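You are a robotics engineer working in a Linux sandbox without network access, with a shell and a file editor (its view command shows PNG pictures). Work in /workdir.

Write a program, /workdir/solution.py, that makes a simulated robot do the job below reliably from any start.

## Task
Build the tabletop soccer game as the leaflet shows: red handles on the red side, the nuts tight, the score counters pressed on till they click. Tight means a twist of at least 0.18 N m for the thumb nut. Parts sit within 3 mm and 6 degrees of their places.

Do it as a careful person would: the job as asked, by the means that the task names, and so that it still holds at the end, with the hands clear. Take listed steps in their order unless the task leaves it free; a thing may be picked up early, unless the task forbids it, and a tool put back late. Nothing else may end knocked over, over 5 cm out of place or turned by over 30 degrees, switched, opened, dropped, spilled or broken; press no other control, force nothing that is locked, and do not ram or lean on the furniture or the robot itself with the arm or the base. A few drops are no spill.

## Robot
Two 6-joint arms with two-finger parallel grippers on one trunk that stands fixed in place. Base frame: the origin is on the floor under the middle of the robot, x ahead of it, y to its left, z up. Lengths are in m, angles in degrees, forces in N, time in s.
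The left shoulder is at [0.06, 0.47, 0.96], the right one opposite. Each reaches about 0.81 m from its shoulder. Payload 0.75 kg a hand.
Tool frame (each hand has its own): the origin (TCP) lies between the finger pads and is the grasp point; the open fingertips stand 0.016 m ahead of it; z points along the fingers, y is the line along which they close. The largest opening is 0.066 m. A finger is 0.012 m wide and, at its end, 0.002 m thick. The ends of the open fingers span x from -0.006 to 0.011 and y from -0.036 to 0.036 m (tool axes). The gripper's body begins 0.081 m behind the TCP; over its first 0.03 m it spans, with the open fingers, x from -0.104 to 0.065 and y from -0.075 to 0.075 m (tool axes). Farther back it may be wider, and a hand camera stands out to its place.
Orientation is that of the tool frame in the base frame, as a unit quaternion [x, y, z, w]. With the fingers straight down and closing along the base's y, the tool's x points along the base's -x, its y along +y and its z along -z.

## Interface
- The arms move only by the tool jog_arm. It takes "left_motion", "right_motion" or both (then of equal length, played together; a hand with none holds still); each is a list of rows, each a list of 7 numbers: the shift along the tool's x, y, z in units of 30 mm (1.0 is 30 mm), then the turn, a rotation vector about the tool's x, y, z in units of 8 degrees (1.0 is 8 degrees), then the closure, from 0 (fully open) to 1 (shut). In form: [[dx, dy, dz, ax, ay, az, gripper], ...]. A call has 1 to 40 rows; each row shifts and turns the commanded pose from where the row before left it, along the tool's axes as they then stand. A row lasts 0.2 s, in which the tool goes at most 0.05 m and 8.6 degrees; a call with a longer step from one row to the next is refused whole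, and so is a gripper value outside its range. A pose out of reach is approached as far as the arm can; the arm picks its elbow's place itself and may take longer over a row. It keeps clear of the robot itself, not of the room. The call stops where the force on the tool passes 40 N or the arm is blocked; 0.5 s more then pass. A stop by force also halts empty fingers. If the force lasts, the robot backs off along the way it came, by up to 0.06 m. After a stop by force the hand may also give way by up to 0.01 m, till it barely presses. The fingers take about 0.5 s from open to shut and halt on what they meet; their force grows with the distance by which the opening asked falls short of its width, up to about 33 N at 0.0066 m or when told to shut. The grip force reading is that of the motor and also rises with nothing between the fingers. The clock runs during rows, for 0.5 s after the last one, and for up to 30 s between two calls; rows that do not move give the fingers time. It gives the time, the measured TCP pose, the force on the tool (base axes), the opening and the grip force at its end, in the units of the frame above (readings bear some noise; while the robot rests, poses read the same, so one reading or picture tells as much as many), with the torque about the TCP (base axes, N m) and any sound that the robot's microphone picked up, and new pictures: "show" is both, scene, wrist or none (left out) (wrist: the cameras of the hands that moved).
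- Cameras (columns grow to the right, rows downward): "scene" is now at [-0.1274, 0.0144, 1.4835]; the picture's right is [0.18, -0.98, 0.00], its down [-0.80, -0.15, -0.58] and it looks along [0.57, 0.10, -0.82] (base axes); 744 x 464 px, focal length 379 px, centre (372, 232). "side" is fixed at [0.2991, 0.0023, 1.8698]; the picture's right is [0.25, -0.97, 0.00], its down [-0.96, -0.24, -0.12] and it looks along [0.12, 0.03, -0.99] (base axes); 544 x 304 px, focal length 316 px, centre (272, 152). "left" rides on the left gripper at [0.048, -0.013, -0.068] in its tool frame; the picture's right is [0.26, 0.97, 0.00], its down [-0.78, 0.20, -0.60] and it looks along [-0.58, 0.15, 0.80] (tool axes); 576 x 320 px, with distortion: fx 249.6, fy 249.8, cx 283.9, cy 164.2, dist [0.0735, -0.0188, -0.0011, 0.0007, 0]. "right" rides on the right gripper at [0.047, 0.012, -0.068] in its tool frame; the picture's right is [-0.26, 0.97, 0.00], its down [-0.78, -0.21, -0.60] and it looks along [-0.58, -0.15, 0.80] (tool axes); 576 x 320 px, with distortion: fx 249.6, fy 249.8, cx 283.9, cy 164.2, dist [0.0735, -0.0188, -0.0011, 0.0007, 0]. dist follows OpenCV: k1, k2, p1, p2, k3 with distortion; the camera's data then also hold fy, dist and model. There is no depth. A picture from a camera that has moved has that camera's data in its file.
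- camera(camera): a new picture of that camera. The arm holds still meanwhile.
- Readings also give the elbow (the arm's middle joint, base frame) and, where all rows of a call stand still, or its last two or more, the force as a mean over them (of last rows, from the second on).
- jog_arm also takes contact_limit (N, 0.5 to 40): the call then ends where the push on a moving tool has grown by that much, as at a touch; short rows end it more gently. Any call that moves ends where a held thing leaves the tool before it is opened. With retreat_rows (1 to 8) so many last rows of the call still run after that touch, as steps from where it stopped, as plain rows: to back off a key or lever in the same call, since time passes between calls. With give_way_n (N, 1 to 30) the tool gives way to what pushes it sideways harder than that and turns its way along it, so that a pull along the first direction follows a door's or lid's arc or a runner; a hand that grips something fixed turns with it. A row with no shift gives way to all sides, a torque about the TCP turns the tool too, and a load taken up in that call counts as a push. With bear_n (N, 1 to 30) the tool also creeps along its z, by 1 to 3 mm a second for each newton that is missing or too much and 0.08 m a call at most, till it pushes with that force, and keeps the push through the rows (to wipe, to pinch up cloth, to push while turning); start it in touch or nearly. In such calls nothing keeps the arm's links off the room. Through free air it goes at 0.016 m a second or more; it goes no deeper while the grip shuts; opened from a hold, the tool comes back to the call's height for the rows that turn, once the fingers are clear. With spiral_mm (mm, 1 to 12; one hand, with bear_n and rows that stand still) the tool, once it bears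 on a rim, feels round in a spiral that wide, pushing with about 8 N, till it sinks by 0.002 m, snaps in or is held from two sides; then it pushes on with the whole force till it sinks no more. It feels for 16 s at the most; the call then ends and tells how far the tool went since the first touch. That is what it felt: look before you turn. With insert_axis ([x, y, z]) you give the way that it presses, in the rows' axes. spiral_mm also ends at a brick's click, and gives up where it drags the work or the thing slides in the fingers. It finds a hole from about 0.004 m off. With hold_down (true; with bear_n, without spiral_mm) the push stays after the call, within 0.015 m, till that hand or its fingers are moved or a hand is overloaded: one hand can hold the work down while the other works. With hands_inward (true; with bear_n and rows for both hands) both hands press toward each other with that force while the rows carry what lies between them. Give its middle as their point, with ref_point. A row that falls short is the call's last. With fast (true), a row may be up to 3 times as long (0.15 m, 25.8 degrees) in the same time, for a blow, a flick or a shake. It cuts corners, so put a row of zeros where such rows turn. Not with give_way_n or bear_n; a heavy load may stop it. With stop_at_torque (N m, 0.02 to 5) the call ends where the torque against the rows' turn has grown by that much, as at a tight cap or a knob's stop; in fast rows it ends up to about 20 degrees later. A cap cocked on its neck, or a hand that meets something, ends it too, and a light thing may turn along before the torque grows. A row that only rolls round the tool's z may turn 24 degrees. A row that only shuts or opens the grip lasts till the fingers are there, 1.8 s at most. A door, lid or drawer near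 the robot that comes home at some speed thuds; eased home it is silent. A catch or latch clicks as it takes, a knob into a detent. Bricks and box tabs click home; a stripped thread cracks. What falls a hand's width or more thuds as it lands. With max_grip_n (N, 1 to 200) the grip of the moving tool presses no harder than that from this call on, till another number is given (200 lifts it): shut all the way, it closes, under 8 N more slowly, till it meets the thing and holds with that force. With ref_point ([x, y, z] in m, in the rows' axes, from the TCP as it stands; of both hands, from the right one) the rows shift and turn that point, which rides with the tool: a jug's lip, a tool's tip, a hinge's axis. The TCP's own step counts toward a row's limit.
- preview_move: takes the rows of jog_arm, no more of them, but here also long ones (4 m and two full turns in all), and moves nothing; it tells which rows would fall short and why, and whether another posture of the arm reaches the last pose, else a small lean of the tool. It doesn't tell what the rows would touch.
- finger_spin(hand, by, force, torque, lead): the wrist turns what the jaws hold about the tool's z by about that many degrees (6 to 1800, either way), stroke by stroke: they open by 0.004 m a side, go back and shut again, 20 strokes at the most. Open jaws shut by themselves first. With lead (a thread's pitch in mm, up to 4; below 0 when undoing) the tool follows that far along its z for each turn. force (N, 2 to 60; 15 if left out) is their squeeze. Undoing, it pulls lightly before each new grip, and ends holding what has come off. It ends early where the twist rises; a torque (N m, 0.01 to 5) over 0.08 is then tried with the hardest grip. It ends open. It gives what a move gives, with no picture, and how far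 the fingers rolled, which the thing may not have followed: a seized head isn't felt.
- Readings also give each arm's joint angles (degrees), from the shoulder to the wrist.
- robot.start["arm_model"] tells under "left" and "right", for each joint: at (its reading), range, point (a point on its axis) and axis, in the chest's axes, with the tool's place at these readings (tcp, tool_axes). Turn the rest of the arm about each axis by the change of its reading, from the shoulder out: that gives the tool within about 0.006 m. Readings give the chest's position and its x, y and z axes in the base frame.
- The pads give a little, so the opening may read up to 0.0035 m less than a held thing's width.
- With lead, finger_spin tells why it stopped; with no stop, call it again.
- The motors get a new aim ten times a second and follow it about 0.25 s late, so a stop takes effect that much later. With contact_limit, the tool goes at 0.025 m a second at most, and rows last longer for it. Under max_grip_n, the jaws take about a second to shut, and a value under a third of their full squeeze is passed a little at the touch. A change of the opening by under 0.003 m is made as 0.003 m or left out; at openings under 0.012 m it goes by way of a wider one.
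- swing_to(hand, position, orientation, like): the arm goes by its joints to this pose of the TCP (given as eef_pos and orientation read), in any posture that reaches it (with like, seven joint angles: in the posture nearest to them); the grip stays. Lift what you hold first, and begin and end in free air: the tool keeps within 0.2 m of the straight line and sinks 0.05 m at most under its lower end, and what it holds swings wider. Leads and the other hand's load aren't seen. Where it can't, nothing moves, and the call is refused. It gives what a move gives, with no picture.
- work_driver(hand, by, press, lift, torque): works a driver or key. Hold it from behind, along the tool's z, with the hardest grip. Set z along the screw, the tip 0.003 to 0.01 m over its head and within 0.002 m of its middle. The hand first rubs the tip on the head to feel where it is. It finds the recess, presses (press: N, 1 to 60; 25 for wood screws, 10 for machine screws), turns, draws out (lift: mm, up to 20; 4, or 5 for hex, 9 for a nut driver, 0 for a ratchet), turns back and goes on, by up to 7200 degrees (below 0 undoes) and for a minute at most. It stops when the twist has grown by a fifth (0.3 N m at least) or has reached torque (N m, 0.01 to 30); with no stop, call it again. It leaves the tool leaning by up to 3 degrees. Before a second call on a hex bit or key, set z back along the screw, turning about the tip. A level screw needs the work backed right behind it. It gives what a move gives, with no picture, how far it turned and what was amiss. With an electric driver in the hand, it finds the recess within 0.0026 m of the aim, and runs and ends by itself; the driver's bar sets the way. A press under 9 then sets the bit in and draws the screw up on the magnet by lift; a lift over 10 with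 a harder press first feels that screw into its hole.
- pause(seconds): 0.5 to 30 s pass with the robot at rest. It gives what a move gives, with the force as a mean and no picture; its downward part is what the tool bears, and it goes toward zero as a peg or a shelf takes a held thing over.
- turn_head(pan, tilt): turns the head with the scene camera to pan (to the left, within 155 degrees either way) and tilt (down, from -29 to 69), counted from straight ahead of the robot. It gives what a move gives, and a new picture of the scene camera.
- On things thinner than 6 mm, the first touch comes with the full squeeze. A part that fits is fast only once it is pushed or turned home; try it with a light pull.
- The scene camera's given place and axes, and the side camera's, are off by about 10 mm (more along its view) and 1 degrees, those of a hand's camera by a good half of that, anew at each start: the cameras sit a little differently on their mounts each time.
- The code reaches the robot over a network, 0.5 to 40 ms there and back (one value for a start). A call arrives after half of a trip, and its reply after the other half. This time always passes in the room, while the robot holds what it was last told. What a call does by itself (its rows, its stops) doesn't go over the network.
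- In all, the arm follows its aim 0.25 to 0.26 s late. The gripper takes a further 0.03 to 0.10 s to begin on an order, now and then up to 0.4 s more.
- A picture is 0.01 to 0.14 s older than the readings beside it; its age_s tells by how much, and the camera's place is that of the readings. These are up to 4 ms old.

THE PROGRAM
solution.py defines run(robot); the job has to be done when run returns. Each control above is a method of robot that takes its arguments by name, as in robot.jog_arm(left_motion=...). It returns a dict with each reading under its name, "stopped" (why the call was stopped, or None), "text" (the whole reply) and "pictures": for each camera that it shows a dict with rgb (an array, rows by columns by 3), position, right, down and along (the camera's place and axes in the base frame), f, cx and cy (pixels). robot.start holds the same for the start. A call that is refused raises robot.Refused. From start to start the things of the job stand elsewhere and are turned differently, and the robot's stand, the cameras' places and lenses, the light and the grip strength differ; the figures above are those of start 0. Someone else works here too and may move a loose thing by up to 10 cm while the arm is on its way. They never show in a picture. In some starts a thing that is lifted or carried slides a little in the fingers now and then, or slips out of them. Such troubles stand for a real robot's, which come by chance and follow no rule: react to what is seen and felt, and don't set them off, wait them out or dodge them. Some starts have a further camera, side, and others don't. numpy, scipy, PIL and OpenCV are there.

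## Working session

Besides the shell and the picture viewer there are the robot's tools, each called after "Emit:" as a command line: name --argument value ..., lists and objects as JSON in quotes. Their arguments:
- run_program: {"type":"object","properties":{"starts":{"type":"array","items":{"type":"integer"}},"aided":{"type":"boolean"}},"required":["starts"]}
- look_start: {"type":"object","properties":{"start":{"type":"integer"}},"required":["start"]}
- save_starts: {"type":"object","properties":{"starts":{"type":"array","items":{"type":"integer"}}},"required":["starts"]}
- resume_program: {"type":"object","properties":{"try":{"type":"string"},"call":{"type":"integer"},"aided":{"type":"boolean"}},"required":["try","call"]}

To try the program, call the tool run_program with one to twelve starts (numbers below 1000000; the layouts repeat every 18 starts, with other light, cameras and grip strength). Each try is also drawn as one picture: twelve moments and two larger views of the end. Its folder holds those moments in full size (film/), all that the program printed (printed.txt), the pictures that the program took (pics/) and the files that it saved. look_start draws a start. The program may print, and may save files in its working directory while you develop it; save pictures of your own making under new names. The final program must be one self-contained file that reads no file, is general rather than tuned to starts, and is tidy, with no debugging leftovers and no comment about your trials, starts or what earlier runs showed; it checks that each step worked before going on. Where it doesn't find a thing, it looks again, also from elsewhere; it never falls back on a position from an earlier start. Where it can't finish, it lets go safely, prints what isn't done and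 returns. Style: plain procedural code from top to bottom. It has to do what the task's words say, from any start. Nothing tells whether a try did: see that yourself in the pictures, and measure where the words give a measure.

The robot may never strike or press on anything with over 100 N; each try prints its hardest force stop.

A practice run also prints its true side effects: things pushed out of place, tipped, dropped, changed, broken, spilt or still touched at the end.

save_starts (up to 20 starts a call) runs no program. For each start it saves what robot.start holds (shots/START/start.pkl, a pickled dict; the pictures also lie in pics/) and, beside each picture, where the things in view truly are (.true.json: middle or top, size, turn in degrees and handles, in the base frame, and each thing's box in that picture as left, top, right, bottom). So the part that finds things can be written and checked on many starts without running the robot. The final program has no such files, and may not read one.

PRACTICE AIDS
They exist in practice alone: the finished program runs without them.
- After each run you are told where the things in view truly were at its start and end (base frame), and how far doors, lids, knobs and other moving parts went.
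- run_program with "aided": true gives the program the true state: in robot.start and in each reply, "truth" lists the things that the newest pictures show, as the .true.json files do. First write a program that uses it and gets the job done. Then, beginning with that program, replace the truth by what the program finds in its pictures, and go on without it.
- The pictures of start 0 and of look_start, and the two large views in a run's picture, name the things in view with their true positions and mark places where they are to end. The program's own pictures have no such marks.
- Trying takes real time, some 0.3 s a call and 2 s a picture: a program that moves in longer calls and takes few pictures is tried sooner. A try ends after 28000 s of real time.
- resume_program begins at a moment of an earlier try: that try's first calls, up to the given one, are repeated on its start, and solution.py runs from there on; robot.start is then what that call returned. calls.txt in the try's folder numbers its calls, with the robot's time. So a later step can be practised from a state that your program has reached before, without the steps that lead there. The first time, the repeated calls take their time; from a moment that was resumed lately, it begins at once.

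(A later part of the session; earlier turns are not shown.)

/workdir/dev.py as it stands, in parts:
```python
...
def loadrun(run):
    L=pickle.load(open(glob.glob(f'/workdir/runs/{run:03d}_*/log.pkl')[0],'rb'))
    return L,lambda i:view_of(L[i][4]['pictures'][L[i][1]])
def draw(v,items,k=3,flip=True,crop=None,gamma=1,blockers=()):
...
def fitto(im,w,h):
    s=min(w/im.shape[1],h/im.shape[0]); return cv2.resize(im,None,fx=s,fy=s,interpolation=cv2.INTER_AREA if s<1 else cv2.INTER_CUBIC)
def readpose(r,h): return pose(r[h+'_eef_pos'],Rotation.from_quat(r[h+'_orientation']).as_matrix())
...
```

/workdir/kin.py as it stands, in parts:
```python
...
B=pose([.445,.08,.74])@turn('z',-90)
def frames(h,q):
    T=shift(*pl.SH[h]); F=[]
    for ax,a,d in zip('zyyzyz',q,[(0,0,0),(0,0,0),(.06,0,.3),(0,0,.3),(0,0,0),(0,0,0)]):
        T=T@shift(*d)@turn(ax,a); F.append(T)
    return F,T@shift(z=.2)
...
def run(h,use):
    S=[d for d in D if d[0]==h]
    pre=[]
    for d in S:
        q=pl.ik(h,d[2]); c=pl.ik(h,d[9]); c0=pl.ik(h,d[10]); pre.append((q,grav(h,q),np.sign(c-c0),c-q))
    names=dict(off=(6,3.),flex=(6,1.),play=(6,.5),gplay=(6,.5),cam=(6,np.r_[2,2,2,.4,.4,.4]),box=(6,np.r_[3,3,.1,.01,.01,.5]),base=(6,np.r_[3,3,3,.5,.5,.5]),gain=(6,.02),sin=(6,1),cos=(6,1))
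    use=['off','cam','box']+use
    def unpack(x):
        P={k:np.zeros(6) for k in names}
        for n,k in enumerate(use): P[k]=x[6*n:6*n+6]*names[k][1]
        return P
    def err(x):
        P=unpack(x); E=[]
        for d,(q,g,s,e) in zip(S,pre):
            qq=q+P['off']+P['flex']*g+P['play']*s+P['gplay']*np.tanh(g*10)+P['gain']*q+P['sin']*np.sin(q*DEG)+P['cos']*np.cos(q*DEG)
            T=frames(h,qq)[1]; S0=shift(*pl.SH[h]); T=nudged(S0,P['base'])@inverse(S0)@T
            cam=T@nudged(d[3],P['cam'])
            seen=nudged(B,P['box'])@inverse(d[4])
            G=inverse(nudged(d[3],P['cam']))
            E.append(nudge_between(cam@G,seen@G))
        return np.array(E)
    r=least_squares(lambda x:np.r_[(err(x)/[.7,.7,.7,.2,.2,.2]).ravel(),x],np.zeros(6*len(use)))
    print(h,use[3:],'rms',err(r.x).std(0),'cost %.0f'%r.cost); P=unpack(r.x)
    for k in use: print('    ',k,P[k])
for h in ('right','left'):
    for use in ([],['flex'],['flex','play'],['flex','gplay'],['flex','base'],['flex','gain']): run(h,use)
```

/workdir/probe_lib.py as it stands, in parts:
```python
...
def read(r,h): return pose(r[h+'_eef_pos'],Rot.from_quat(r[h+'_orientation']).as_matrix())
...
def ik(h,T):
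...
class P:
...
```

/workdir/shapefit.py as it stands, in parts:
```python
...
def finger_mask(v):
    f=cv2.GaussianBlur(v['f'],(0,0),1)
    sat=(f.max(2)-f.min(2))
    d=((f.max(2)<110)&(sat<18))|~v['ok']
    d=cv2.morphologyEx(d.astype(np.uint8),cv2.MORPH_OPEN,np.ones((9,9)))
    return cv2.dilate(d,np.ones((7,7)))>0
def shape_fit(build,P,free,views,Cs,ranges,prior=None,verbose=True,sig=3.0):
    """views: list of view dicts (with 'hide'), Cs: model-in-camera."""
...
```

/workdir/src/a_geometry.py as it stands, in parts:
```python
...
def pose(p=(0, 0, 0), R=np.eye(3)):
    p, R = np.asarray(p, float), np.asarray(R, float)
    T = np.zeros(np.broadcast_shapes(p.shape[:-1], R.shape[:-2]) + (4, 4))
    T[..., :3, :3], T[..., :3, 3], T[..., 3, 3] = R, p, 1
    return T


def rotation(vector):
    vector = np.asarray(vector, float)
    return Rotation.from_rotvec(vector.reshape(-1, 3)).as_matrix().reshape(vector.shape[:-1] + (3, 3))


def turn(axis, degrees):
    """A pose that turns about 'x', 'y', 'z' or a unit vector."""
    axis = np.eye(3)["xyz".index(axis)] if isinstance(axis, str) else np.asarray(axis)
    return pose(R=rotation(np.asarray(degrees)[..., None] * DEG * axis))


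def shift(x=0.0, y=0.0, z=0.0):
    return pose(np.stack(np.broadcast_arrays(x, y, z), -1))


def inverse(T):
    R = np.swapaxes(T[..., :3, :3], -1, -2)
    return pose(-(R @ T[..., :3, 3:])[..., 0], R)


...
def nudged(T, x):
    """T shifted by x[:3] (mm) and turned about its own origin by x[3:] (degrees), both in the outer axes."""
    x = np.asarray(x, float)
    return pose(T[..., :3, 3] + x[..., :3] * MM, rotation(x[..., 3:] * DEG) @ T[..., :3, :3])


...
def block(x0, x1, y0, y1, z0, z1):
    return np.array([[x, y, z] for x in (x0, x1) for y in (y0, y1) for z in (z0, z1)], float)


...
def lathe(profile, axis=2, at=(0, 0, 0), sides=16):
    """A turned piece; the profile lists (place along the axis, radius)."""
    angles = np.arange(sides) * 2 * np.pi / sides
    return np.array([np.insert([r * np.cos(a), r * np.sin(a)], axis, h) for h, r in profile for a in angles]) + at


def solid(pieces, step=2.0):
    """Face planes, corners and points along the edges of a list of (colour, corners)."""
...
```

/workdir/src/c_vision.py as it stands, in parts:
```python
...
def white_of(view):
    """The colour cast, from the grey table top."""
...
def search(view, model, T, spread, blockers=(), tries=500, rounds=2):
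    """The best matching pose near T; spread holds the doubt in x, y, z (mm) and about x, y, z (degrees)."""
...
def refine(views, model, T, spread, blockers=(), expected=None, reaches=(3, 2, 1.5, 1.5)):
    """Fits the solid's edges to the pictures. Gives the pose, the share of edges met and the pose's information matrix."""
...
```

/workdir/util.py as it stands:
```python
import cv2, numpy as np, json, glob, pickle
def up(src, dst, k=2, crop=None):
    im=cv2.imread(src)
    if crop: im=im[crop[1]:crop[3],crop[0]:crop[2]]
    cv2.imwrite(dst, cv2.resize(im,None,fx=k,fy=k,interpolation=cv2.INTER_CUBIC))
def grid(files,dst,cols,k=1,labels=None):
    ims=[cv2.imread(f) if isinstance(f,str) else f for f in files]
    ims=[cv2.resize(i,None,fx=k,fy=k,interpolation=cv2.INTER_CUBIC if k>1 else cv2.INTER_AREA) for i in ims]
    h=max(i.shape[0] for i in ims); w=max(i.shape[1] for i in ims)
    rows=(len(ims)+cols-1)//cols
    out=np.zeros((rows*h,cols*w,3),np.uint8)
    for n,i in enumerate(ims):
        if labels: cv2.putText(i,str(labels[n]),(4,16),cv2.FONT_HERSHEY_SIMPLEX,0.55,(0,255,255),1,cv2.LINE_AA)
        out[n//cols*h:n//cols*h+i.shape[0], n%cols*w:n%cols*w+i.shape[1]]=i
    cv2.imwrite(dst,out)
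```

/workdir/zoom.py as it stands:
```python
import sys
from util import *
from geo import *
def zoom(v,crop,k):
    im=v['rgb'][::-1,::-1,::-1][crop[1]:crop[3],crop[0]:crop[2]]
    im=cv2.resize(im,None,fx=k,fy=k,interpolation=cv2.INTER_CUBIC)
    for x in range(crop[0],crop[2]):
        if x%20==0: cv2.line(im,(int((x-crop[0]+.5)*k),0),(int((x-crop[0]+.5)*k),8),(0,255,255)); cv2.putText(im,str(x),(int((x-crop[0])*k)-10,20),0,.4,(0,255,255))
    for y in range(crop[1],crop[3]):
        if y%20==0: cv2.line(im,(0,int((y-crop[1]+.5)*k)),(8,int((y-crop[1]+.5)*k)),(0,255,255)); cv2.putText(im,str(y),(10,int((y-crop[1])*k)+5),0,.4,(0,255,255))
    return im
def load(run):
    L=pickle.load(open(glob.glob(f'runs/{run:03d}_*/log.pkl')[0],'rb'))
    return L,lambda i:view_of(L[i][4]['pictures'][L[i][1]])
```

```bash
cd /workdir; python3 - <<'E'
s=open('kin.py').read()
s=s.replace("c0=pl.ik(h,d[10]);","c0=pl.ik(h,d[10]); c0=c if c0 is None else c0;")
s=s.replace("def frames(h,q):","def frames(h,q,X=None):").replace("T=T@shift(*d)@turn(ax,a); F.append(T)","T=T@shift(*d)@(np.eye(4) if X is None else nudged(np.eye(4),X[len(F)]))@turn(ax,a); F.append(T)")
s=s.replace("sin=(6,1)","scale=(6,.01),**{f'l{k}':(6,np.r_[2,2,2,1,1,1.]) for k in range(6)},sin=(6,1)").replace("frames(h,qq)[1]","frames(h,qq,[P[f'l{k}'] for k in range(6)])[1]")
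s=s.replace("seen=nudged(B,P['box'])@inverse(d[4])","C=d[4].copy(); C[:3,3]*=1+P['scale'][0]; seen=nudged(B,P['box'])@inverse(C)")
s=s.replace("    for k in use: print('    ',k,P[k])","    for k in use: print('    ',k,P[k]*(100 if k=='scale' else 1))\n    if len(use)==4 and use[3]=='scale': print(np.c_[err(r.x),[p[0] for p in pre],[p[2] for p in pre]])")
s=s.replace("([],['flex'],['flex','play'],['flex','gplay'],['flex','base'],['flex','gain'])","(['scale'],['scale','flex','play'],['scale','l1','l2','l3','l4','l5'],['scale','sin','cos'])")
open('kin.py','w').write(s)
E
python3 kin.py
```

```text
right ['scale'] rms [1.08 2.24 0.92 0.31 0.24 0.14] cost 154
     off [ 1.13 -0.11  0.58 -2.1  -1.92  1.93]
     cam [ 3.29  0.98 -0.7   0.13 -0.    0.03]
     box [ 0.04  0.27  0.02  0.    0.   -0.07]
     scale [-0.88  0.    0.    0.    0.    0.  ]
[[  -0.47   -0.15    1.37   -0.41   -0.01   -0.08   40.25   31.66   64.83   23.78   67.51  -80.16    1.      1.     -1.      1.     -1.     -1.  ]
 [  -1.4     0.05   -0.02    0.25   -0.39    0.1    38.48   30.91   80.98   30.69   48.73   49.59   -1.     -1.      1.      1.     -1.      1.  ]
 [  -1.82    1.32   -0.13   -0.05   -0.05   -0.11   66.14   30.37   73.51  -25.49   66.43  153.98    1.      1.     -1.     -1.      1.      1.  ]
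 [   0.74   -8.25   -1.3     0.93    0.03    0.07   65.99   17.88  104.11  -36.93   29.66  -54.02   -1.     -1.      1.     -1.     -1.     -1.  ]
 [  -0.32    1.47   -0.05   -0.3    -0.34   -0.18   58.22   19.32   96.42  -27.01   35.8    47.69   -1.      1.     -1.      1.      1.      1.  ]
 [   1.65    0.18   -0.53   -0.08    0.15   -0.13   49.4    34.77   65.35    3.53   57.48   30.01   -1.      1.     -1.      1.      1.     -1.  ]
 [   0.65   -1.     -2.02    0.13   -0.09    0.02   42.11   46.92   38.82   17.63   78.47   12.22   -1.      1.     -1.      1.      1.     -1.  ]
 [   1.87    0.05   -0.84    0.19    0.27    0.19   41.4    36.71   73.33   28.15   47.28    5.21   -1.     -1.      1.      1.     -1.     -1.  ]
 [  -0.26    1.78    0.25   -0.09    0.29   -0.37   52.12   32.16   69.92    3.64   64.1  -105.34    1.     -1.     -1.     -1.      1.     -1.  ]
 [   0.04    1.26    0.75   -0.2    -0.16   -0.1    56.23   16.17  104.74  -22.23   24.12    4.65    1.     -1.      1.     -1.     -1.      1.  ]
 [  -0.06    0.29    0.64   -0.22   -0.12   -0.03   45.91   38.07   56.82   10.68   68.21  -31.66   -1.      1.     -1.      1.      1.     -1.  ]
 [   0.04    0.98    1.85   -0.42   -0.1     0.17   46.99   24.41   87.42   25.18   39.52  -88.12    1.     -1.      1.      1.     -1.     -1.  ]
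 [  -0.5     0.03   -0.45    0.14   -0.37    0.09   26.24   32.19   76.41   40.64   63.68   -8.54   -1.      1.     -1.      1.      1.      1.  ]
 [   1.      0.99   -0.05   -0.02    0.25   -0.22   47.26   20.8    97.75    1.12   32.1    57.51    1.     -1.      1.     -1.     -1.      1.  ]
 [   0.8     0.84    0.07   -0.03   -0.12   -0.     52.78   21.22   90.4     1.01   32.35   10.96    1.      1.     -1.      1.      1.     -1.  ]
 [  -1.96    0.13   -0.38    0.17   -0.52    0.04   48.5    24.03   84.16    8.69   45.13   85.69   -1.      1.     -1.      1.      1.      1.  ]]
right ['scale', 'flex', 'play'] rms [1.23 1.86 0.82 0.32 0.18 0.18] cost 131
     off [ 1.13 -1.05  4.52 -2.05 -1.86  1.93]
     cam [ 3.62  1.23 -0.54  0.08  0.    0.03]
     box [ 0.22  0.6   0.02  0.    0.   -0.08]
     scale [-0.56  0.    0.    0.   -0.   -0.  ]
     flex [-0.    0.1  -0.96  0.03  0.38 -0.  ]
     play [ 0.04  0.04  0.01 -0.16 -0.02 -0.12]
right ['scale', 'l1', 'l2', 'l3', 'l4', 'l5'] rms [1.03 1.89 0.82 0.31 0.25 0.14] cost 129
     off [ 0.36  0.42  0.51 -1.45 -1.35  2.02]
     cam [ 3.09  0.87 -2.01  0.11 -0.01  0.04]
     box [-2.49 -2.59 -0.    0.   -0.   -0.19]
     scale [-1.02  0.    0.    0.    0.    0.  ]
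     l1 [-2.78  0.16  0.88 -1.03  0.05  0.04]
     l2 [ 0.29  0.15  1.51 -0.13  0.06  0.51]
     l3 [ 0.74  0.14 -0.39 -0.44 -0.91 -0.16]
     l4 [-2.1   0.92 -0.4   0.09 -0.15 -0.16]
     l5 [ 2.6   0.92 -0.56 -0.28 -0.15  0.22]
right ['scale', 'sin', 'cos'] rms [1.09 2.05 0.68 0.32 0.22 0.14] cost 137
     off [ 0.7  -0.56  1.27 -2.09 -1.68  1.88]
     cam [ 3.77  1.16 -0.58  0.1   0.    0.03]
     box [ 0.57  0.89  0.01  0.    0.   -0.03]
     scale [ 0.36 -0.    0.   -0.   -0.   -0.  ]
     sin [ 0.62  1.46 -0.59 -0.33  0.43 -0.14]
     cos [-0.16 -0.68 -1.28  0.02 -0.19 -0.03]
left ['scale'] rms [0.92 0.73 0.63 0.18 0.2  0.13] cost 50
     off [ 0.85  0.12  0.09 -1.88  0.45  1.51]
     cam [ 1.07 -0.21  0.35 -0.19  0.59  0.03]
     box [-0.03  0.58  0.01  0.    0.   -0.13]
     scale [-0.83  0.    0.    0.    0.    0.  ]
[[   0.     -0.21    0.99    0.03   -0.09    0.02  -34.99   26.88   78.65   -0.66   73.1   -77.73    0.      0.      0.      0.      0.      0.  ]
 [  -0.73   -0.18    0.22   -0.1    -0.12    0.    -43.33   25.62   81.02    3.15   67.4  -105.28   -1.     -1.      1.      1.     -1.     -1.  ]
 [  -0.62    0.01   -0.19   -0.15   -0.17    0.01  -31.27    9.83  111.19  -25.64   34.58   33.33    1.     -1.      1.     -1.     -1.      1.  ]
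 [   0.27    0.28   -0.35   -0.25    0.07    0.05  -31.91    4.61  115.33   -6.83   37.27  -55.92   -1.     -1.      1.      1.      1.     -1.  ]
 [   1.73    0.5    -0.53   -0.17    0.43    0.02  -34.96    7.66  112.41  -21.83   30.72   15.3    -1.      1.     -1.     -1.     -1.      1.  ]
 [   1.09   -0.16   -1.37   -0.05    0.05   -0.04  -40.46   37.17   57.73    1.71   83.36   -9.89   -1.      1.     -1.      1.      1.     -1.  ]
 [  -0.22   -0.61    0.33   -0.01    0.01   -0.07  -33.57   29.56   77.74   -3.28   71.24  -59.51    1.     -1.      1.     -1.     -1.     -1.  ]
 [  -0.89    0.75   -0.26   -0.21   -0.35   -0.05  -38.7     9.91   97.29    0.29   55.43   14.04   -1.     -1.      1.      1.     -1.      1.  ]
 [  -0.5    -0.06    0.      0.08   -0.25    0.17  -48.19    0.54  121.02   20.44   29.08   17.35   -1.     -1.      1.      1.     -1.      1.  ]
 [  -0.94   -0.06    0.64   -0.06   -0.03   -0.12  -43.47   13.72   88.8     2.21   65.97 -118.23    1.      1.     -1.     -1.      1.     -1.  ]
 [   0.76    0.06    0.05   -0.23   -0.06   -0.18  -11.32   13.49  105.76  -43.5    56.74   55.8     1.     -1.      1.     -1.     -1.      1.  ]
 [  -0.45    0.62    0.89    0.22   -0.03    0.12  -41.59   27.09   67.91   -4.24   81.71  100.08   -1.      1.     -1.      1.      1.      1.  ]
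 [  -0.56    0.96   -1.08    0.04   -0.44   -0.24  -56.74    5.53  114.89   37.59   38.62  -42.33   -1.     -1.      1.      1.     -1.     -1.  ]
 [   2.06   -2.06   -0.39    0.4     0.11    0.34  -50.32   14.08   87.46   12.11   61.6   -40.39    1.      1.     -1.     -1.      1.      1.  ]
 [   0.08   -0.85   -0.19    0.      0.      0.06  -33.37   -3.35  125.43  -22.51   33.19  148.74    1.     -1.      1.     -1.     -1.      1.  ]
 [  -1.08    0.98    0.51    0.31   -0.2     0.06  -52.68   10.57  101.6    12.95   44.06   40.97   -1.      1.     -1.      1.      1.     -1.  ]]
left ['scale', 'flex', 'play'] rms [0.87 0.67 0.67 0.15 0.18 0.13] cost 44
     off [ 0.78  0.64 -0.39 -1.83  0.47  1.4 ]
     cam [ 1.04 -0.29 -0.2  -0.2   0.63  0.03]
     box [ 0.88 -0.56  0.02  0.    0.   -0.08]
     scale [-0.76  0.   -0.    0.    0.    0.  ]
     flex [ 0.   -0.03  0.04 -0.63  0.02  0.  ]
     play [-0.04  0.09  0.1  -0.02  0.07 -0.04]
left ['scale', 'l1', 'l2', 'l3', 'l4', 'l5'] rms [0.86 0.71 0.61 0.17 0.18 0.14] cost 45
     off [ 0.94  0.03  0.32 -1.55  0.57  1.47]
     cam [ 0.93 -0.08  0.11 -0.16  0.6   0.02]
     box [-0.26  0.47 -0.    0.    0.   -0.06]
     scale [-0.94 -0.    0.   -0.   -0.   -0.  ]
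     l1 [-0.27 -0.5   0.05 -0.1   0.    0.1 ]
     l2 [-0.01 -0.5   0.07  0.04  0.04 -0.01]
     l3 [ 0.36 -0.5   0.36  0.06 -0.44 -0.17]
     l4 [-1.06 -0.49  0.36 -0.05  0.06 -0.17]
     l5 [ 0.09 -0.5   0.47 -0.12  0.06  0.16]
left ['scale', 'sin', 'cos'] rms [0.93 0.75 0.6  0.16 0.17 0.13] cost 46
     off [ 0.79  1.08 -0.28 -1.59  0.33  1.51]
     cam [ 1.08 -0.19 -0.44 -0.19  0.62  0.03]
     box [ 1.16 -0.61  0.01 -0.    0.   -0.13]
     scale [-0.73 -0.   -0.    0.    0.    0.  ]
     sin [-0.11 -0.15 -0.06  0.44  0.28  0.03]
     cos [-0.06 -0.6  -0.27 -0.28 -0.11 -0.04]
```

```bash
cd /workdir
rm -f v/*.png; cat > t.py <<'E'
from zoom import *
L,V=load(4)
def z(i,c,k):
    im=zoom(V(i),c,k); return (255*(im/255)**.7).astype(np.uint8)
grid([z(12,(210,185,370,320),4),z(13,(215,185,375,320),4),z(14,(210,185,370,320),4),z(20,(185,150,385,320),3.2),z(21,(230,185,390,320),4),z(18,(230,185,390,320),4)],'v/a.png',3)
E
python3 t.py
```

```text
(no output)
```

View /workdir/v/a.png

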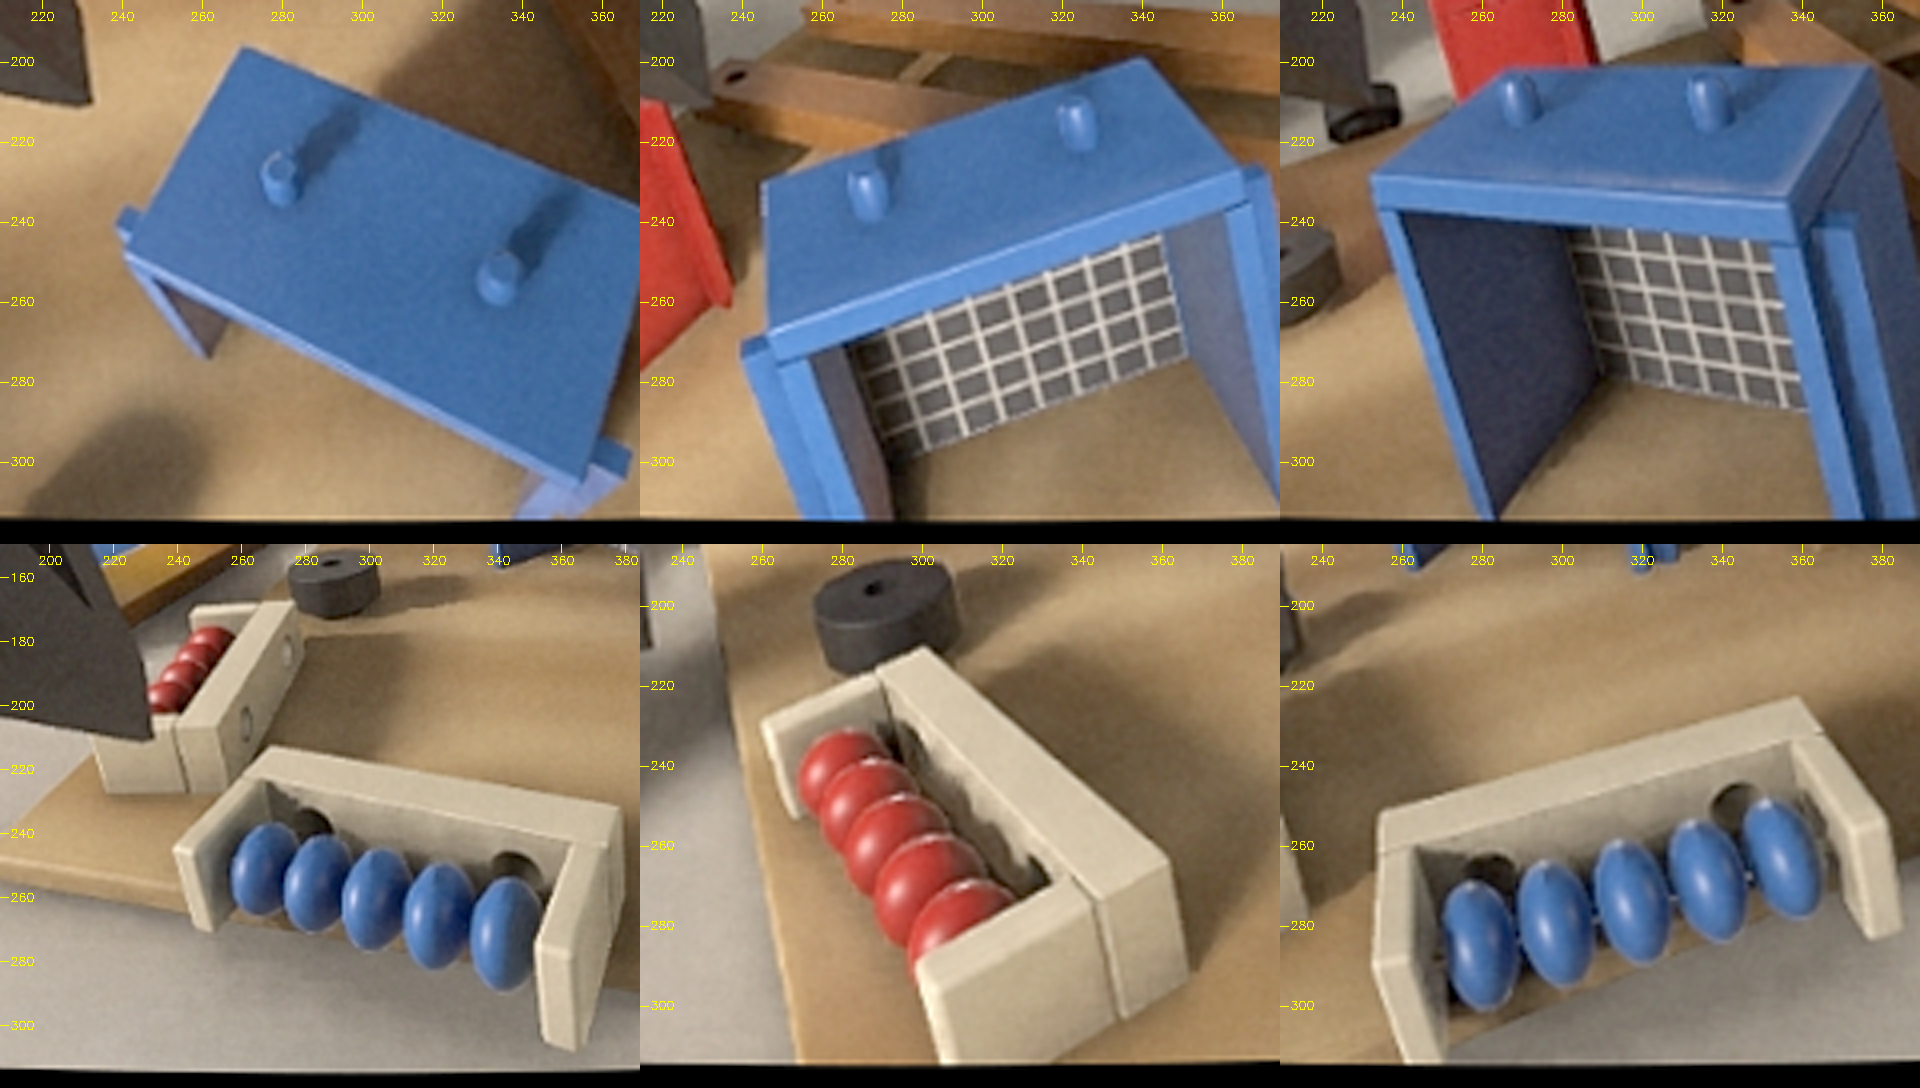

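```bash
cd /workdir; cat > dims.py <<'E'
from dev import *
import shapefit as sf
def goal(hw,t,tb,h,tr,t0,t1,th,px,py,pr,ph,d=38,c='blue'):
    o=[(c,block(0,d,-hw,hw,h-tr,h)),(c,block(d-tb,d,-hw,hw,0,h-1)),('other',block(d-tb-.2,d-1,-hw+t,hw-t,.05,h-tr))]
    for s in (1,-1):
        o+=[(c,block(0,d,s*(hw-t),s*hw,0,h-1)),(c,block(t0,t1,s*(hw-1),s*40,0,th)),(c,lathe([(h-1,pr),(ph-1,pr),(ph,pr-1)],at=(px,s*py,0),sides=12))]
    return o
def counter(tb,tp,bz,br,bl,bs,hy,hr,pw,c='blue'):
    o=[('cream',block(-8,8,-30,30,0,tb))]
    for s in (1,-1):
        o+=[('cream',block(-pw,pw,s*(30-tp),s*30,tb-1,28)),('other',lathe([(-.05,hr),(tb+.05,hr)],at=(0,s*hy,0),sides=12))]
    for k in range(-2,3):
        o.append((c,lathe([(bl*np.sin(a),br*np.cos(a)) for a in np.radians([-75,-45,-15,15,45,75])],1,(0,k*bs,bz),12)))
    return o
def nut(r,z0,rb,rh):
    return [('black',lathe([(z0,r),(15,r)],sides=16)),('black',lathe([(0,rb),(z0+1,rb)],sides=12)),('other',lathe([(14,rh),(15.05,rh)],sides=12))]
def rail(w,h,hx,hr):
    return [('brown',block(-139,139,-w,w,0,h))]+[('black',lathe([(-.05,hr),(h+.05,hr)],at=(s*hx,0,0),sides=12)) for s in (1,-1)]
def rod(c,men,rs,hl,hr,b0,b1,bw,br,ms,mc,hz,hR,t0,t1,tx,ty,s0,l0,lx,ly,f0,fx,fy,tip):
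    o=[('other',lathe([(-tip,rs),(110,rs)],1,sides=8)),(c,lathe([(265-tip-hl,hr-2),(267-tip-hl,hr),(262-tip,hr),(265-tip,hr-3)],1))]
    o+=[('black',lathe([(b-bw,br),(b+bw,br)],1,sides=12)) for b in (b0,b1)]
    for m in men:
        y=mc+m*ms
        o+=[(c,block(-tx,tx,y-ty,y+ty,t0,t1)),('other',block(-tx,tx,y-ty,y+ty,s0,t0)),(c,block(-lx,lx,y-ly,y+ly,l0,s0)),('black',block(-fx,fx,y-fy,y+fy,f0,l0)),
            ('other',lathe([(hz+hR*np.sin(a),hR*np.cos(a)) for a in np.radians([-75,-45,-15,15,45,75])],2,(0,y,0),12))]
    return o
def prep(L,V,i,D=np.zeros(6)):
    h,r=L[i][1],L[i][4]; v=V(i); Tr=readpose(r,h); G=inverse(Tr)@v['T']
    m=sf.finger_mask(dict(f=v['rgb'],ok=~v['hidden']))
    n,lab,st,_=cv2.connectedComponentsWithStats(m.astype(np.uint8))
    m=(st[:,4][lab]>6000)&m
    v['hidden']=v['hidden']|m
    v['T']=v['T']@inverse(pose(np.array(D[:3])*MM,rotation(np.array(D[3:])*DEG)))
    w=white_of(v)
    if w is not None: v['white']=w
    v['f']=v['rgb']; v['hide']=v['hidden']
    return v
def fitdims(build,P,free,obs,spread=(8,8,6,2,2,3),show=6,rng=[(3,1),(2,1),(2,1),(1.5,1),(1.5,1),(1.5,1)],out='v/a.png',sig=3):
    m=solid(build(**P),1); Cs=[]
    for v,T in obs:
        T,s=search(v,m,T,spread,tries=1500,rounds=3); T,met,_=refine([v],m,T,np.array(spread)*1.); Cs.append(inverse(v['T'])@T); print('%.2f/%.2f'%(s,met),end=' ')
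    P,Cs=sf.shape_fit(build,P,free,[v for v,_ in obs],Cs,rng,sig=sig)
    m=solid(build(**P),1)
    grid([fitto(draw(v,[(m,v['T']@C)],4,crop='auto',gamma=.7),500,400) for (v,_),C in list(zip(obs,Cs))[:show]],out,3)
    return P
if __name__=='__main__':
    L,V=loadrun(4); D=np.r_[-15.5,0,5,.6,1.5,-3.35]
    W={i:prep(L,V,i,D) for i in (12,13,14,18,20,21,22,24)}
    P=dict(hw=35.5,t=3.5,tb=3.5,h=65,tr=5,t0=3.5,t1=8.5,th=60,px=23,py=18,pr=2.5,ph=71)
    T=pose([.505,-.280,.748])@turn('z',137+180)@shift(-.019)
    fitdims(goal,P,list(P),[(W[i],T) for i in (12,13,14,18,20,21)],out='v/a.png')
    P=dict(tb=8,tp=4,bz=20,br=7,bl=4,bs=9,hy=18,hr=3,pw=8)
    T=pose([.372,-.254,.756])@turn('z',175)@turn('y',90)@shift(z=-.014)
    T2=pose([.422,-.194,.756])@turn('z',95)@turn('y',90)@shift(z=-.014)
    fitdims(counter,P,list(P),[(W[i],T) for i in (18,20,21,22)],out='v/b.png')
E
rm -f v/*; python3 dims.py; python3 -c "
from util import *
grid(['v/a.png','v/b.png'],'v/c.png',1)"
```

```text
0.87/0.74 0.77/0.71 0.76/0.69 0.72/0.81 0.71/0.76 0.72/0.73 inliers ['0.76/320', '0.90/396', '0.83/437', '0.87/515', '0.92/306', '0.88/353']
hw=34.76(0.04), t=4.02(0.04), tb=2.66(0.13), h=63.55(0.12), tr=5.55(0.05), t0=4.19(0.08), t1=7.81(0.17), th=57.54(0.16), px=21.13(0.14), py=16.96(0.08), pr=2.01(0.07), ph=70.46(0.14)
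0.62/0.52 0.67/0.66 0.51/0.66 0.70/0.72 inliers ['0.52/391', '0.64/369', '0.68/199', '0.67/251']
tb=8.77(0.07), tp=4.07(0.05), bz=19.80(0.06), br=7.02(0.04), bl=3.92(0.05), bs=9.18(0.02), hy=17.17(0.07), hr=3.88(0.06), pw=8.03(0.06)
```

View /workdir/v/c.png

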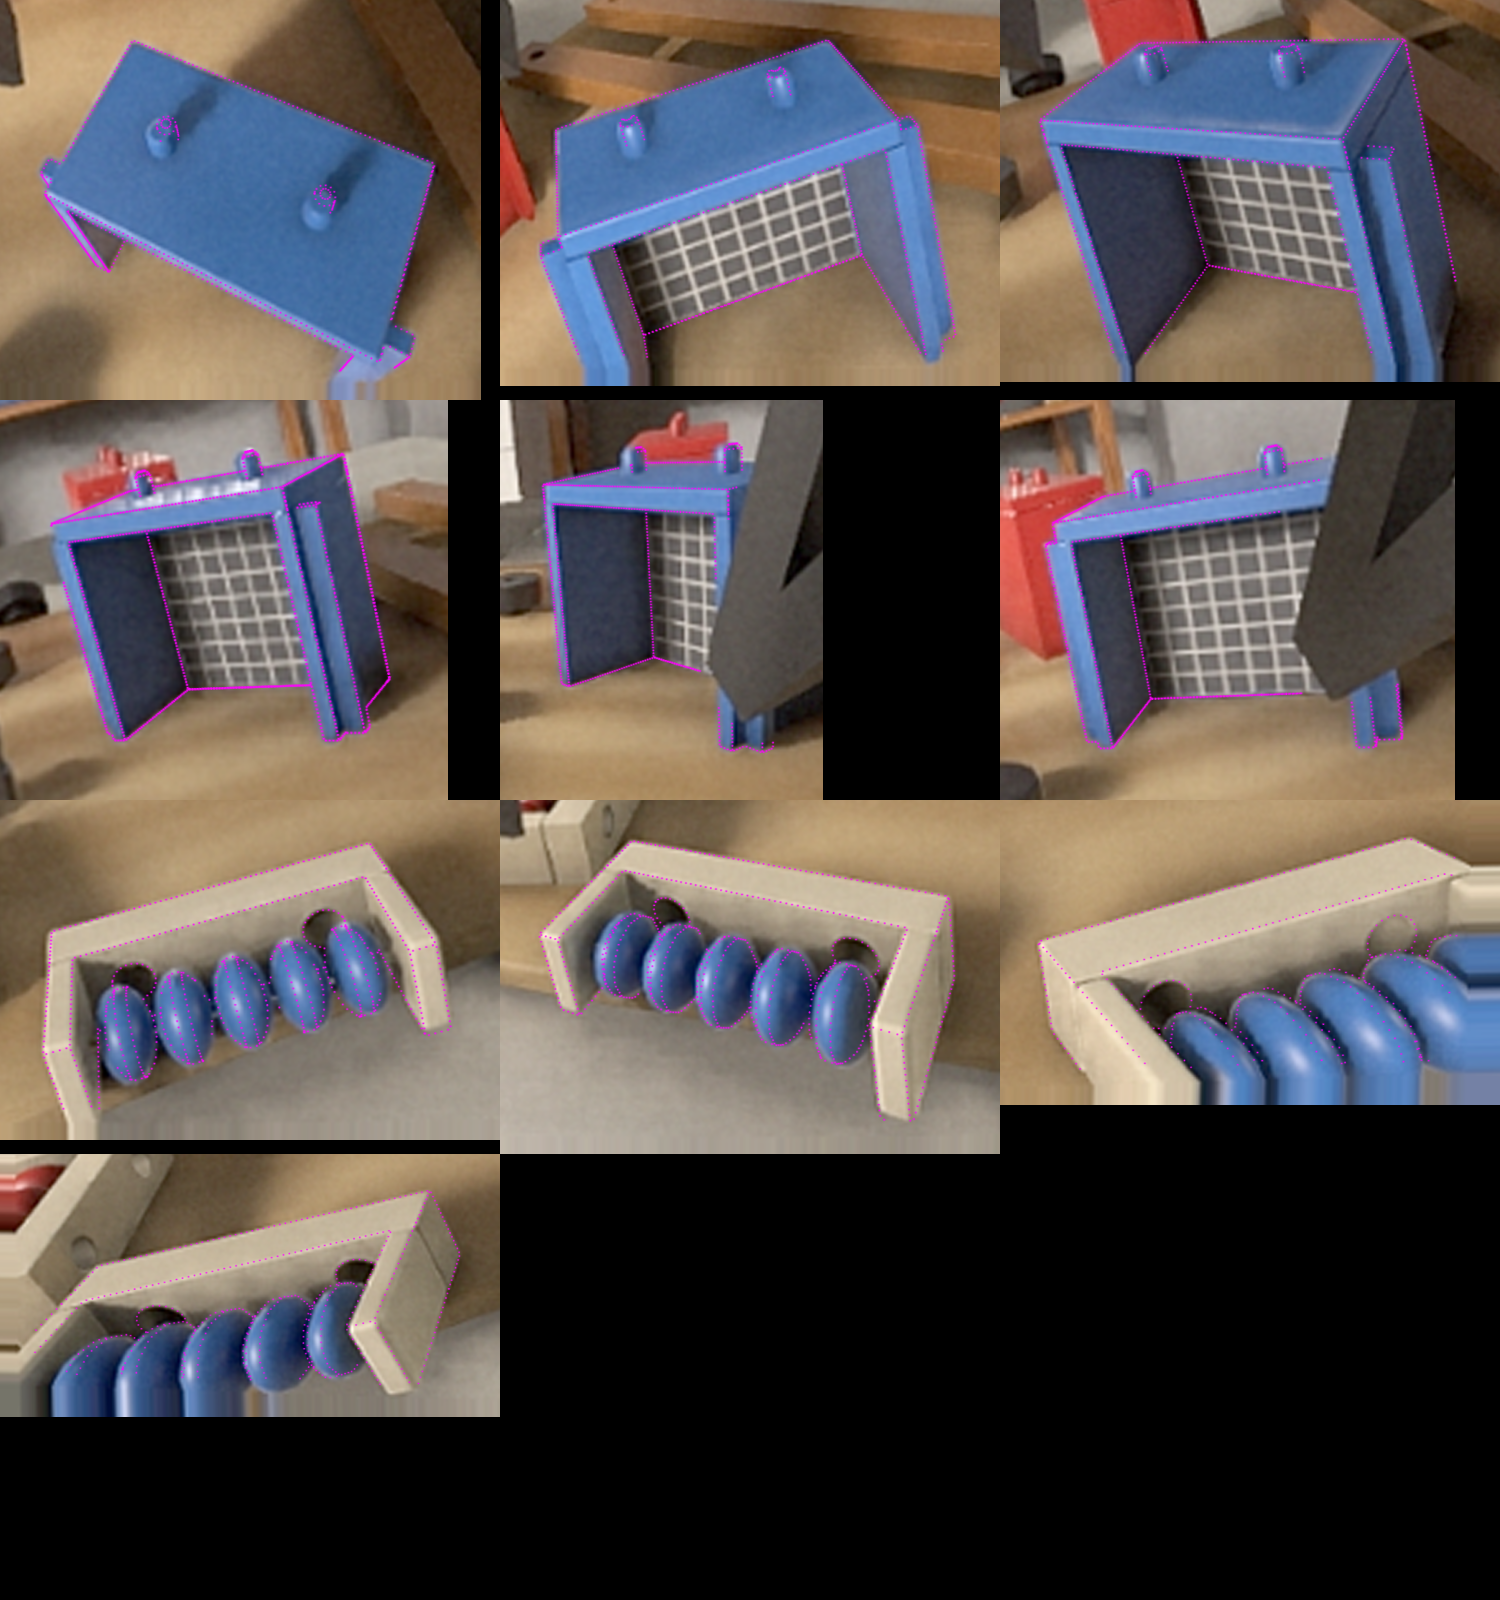

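```bash
cd /workdir; rm -f v/*.png; cat > t.py <<'E'
from zoom import *
L,V=load(4)
def z(i,c,k):
    im=zoom(V(i),c,k); return (255*(im/255)**.7).astype(np.uint8)
grid([z(28,(40,170,400,320),2.5),z(30,(20,80,380,320),2.5),z(24,(240,180,340,280),4),z(27,(150,110,400,320),3)],'v/a.png',2)
E
python3 t.py; ls pics runs/003*/pics | head -40
```

```text
pics:

runs/003_start1/pics:
000_left.json
000_left.png
000_right.json
000_right.png
000_scene.json
000_scene.png
000_side.json
000_side.png
001_left.json
001_left.png
006_right.json
006_right.png
007_right.json
007_right.png
008_right.json
008_right.png
009_right.json
009_right.png
011_right.json
011_right.png
012_right.json
012_right.png
013_right.json
013_right.png
015_scene.json
015_scene.png
```

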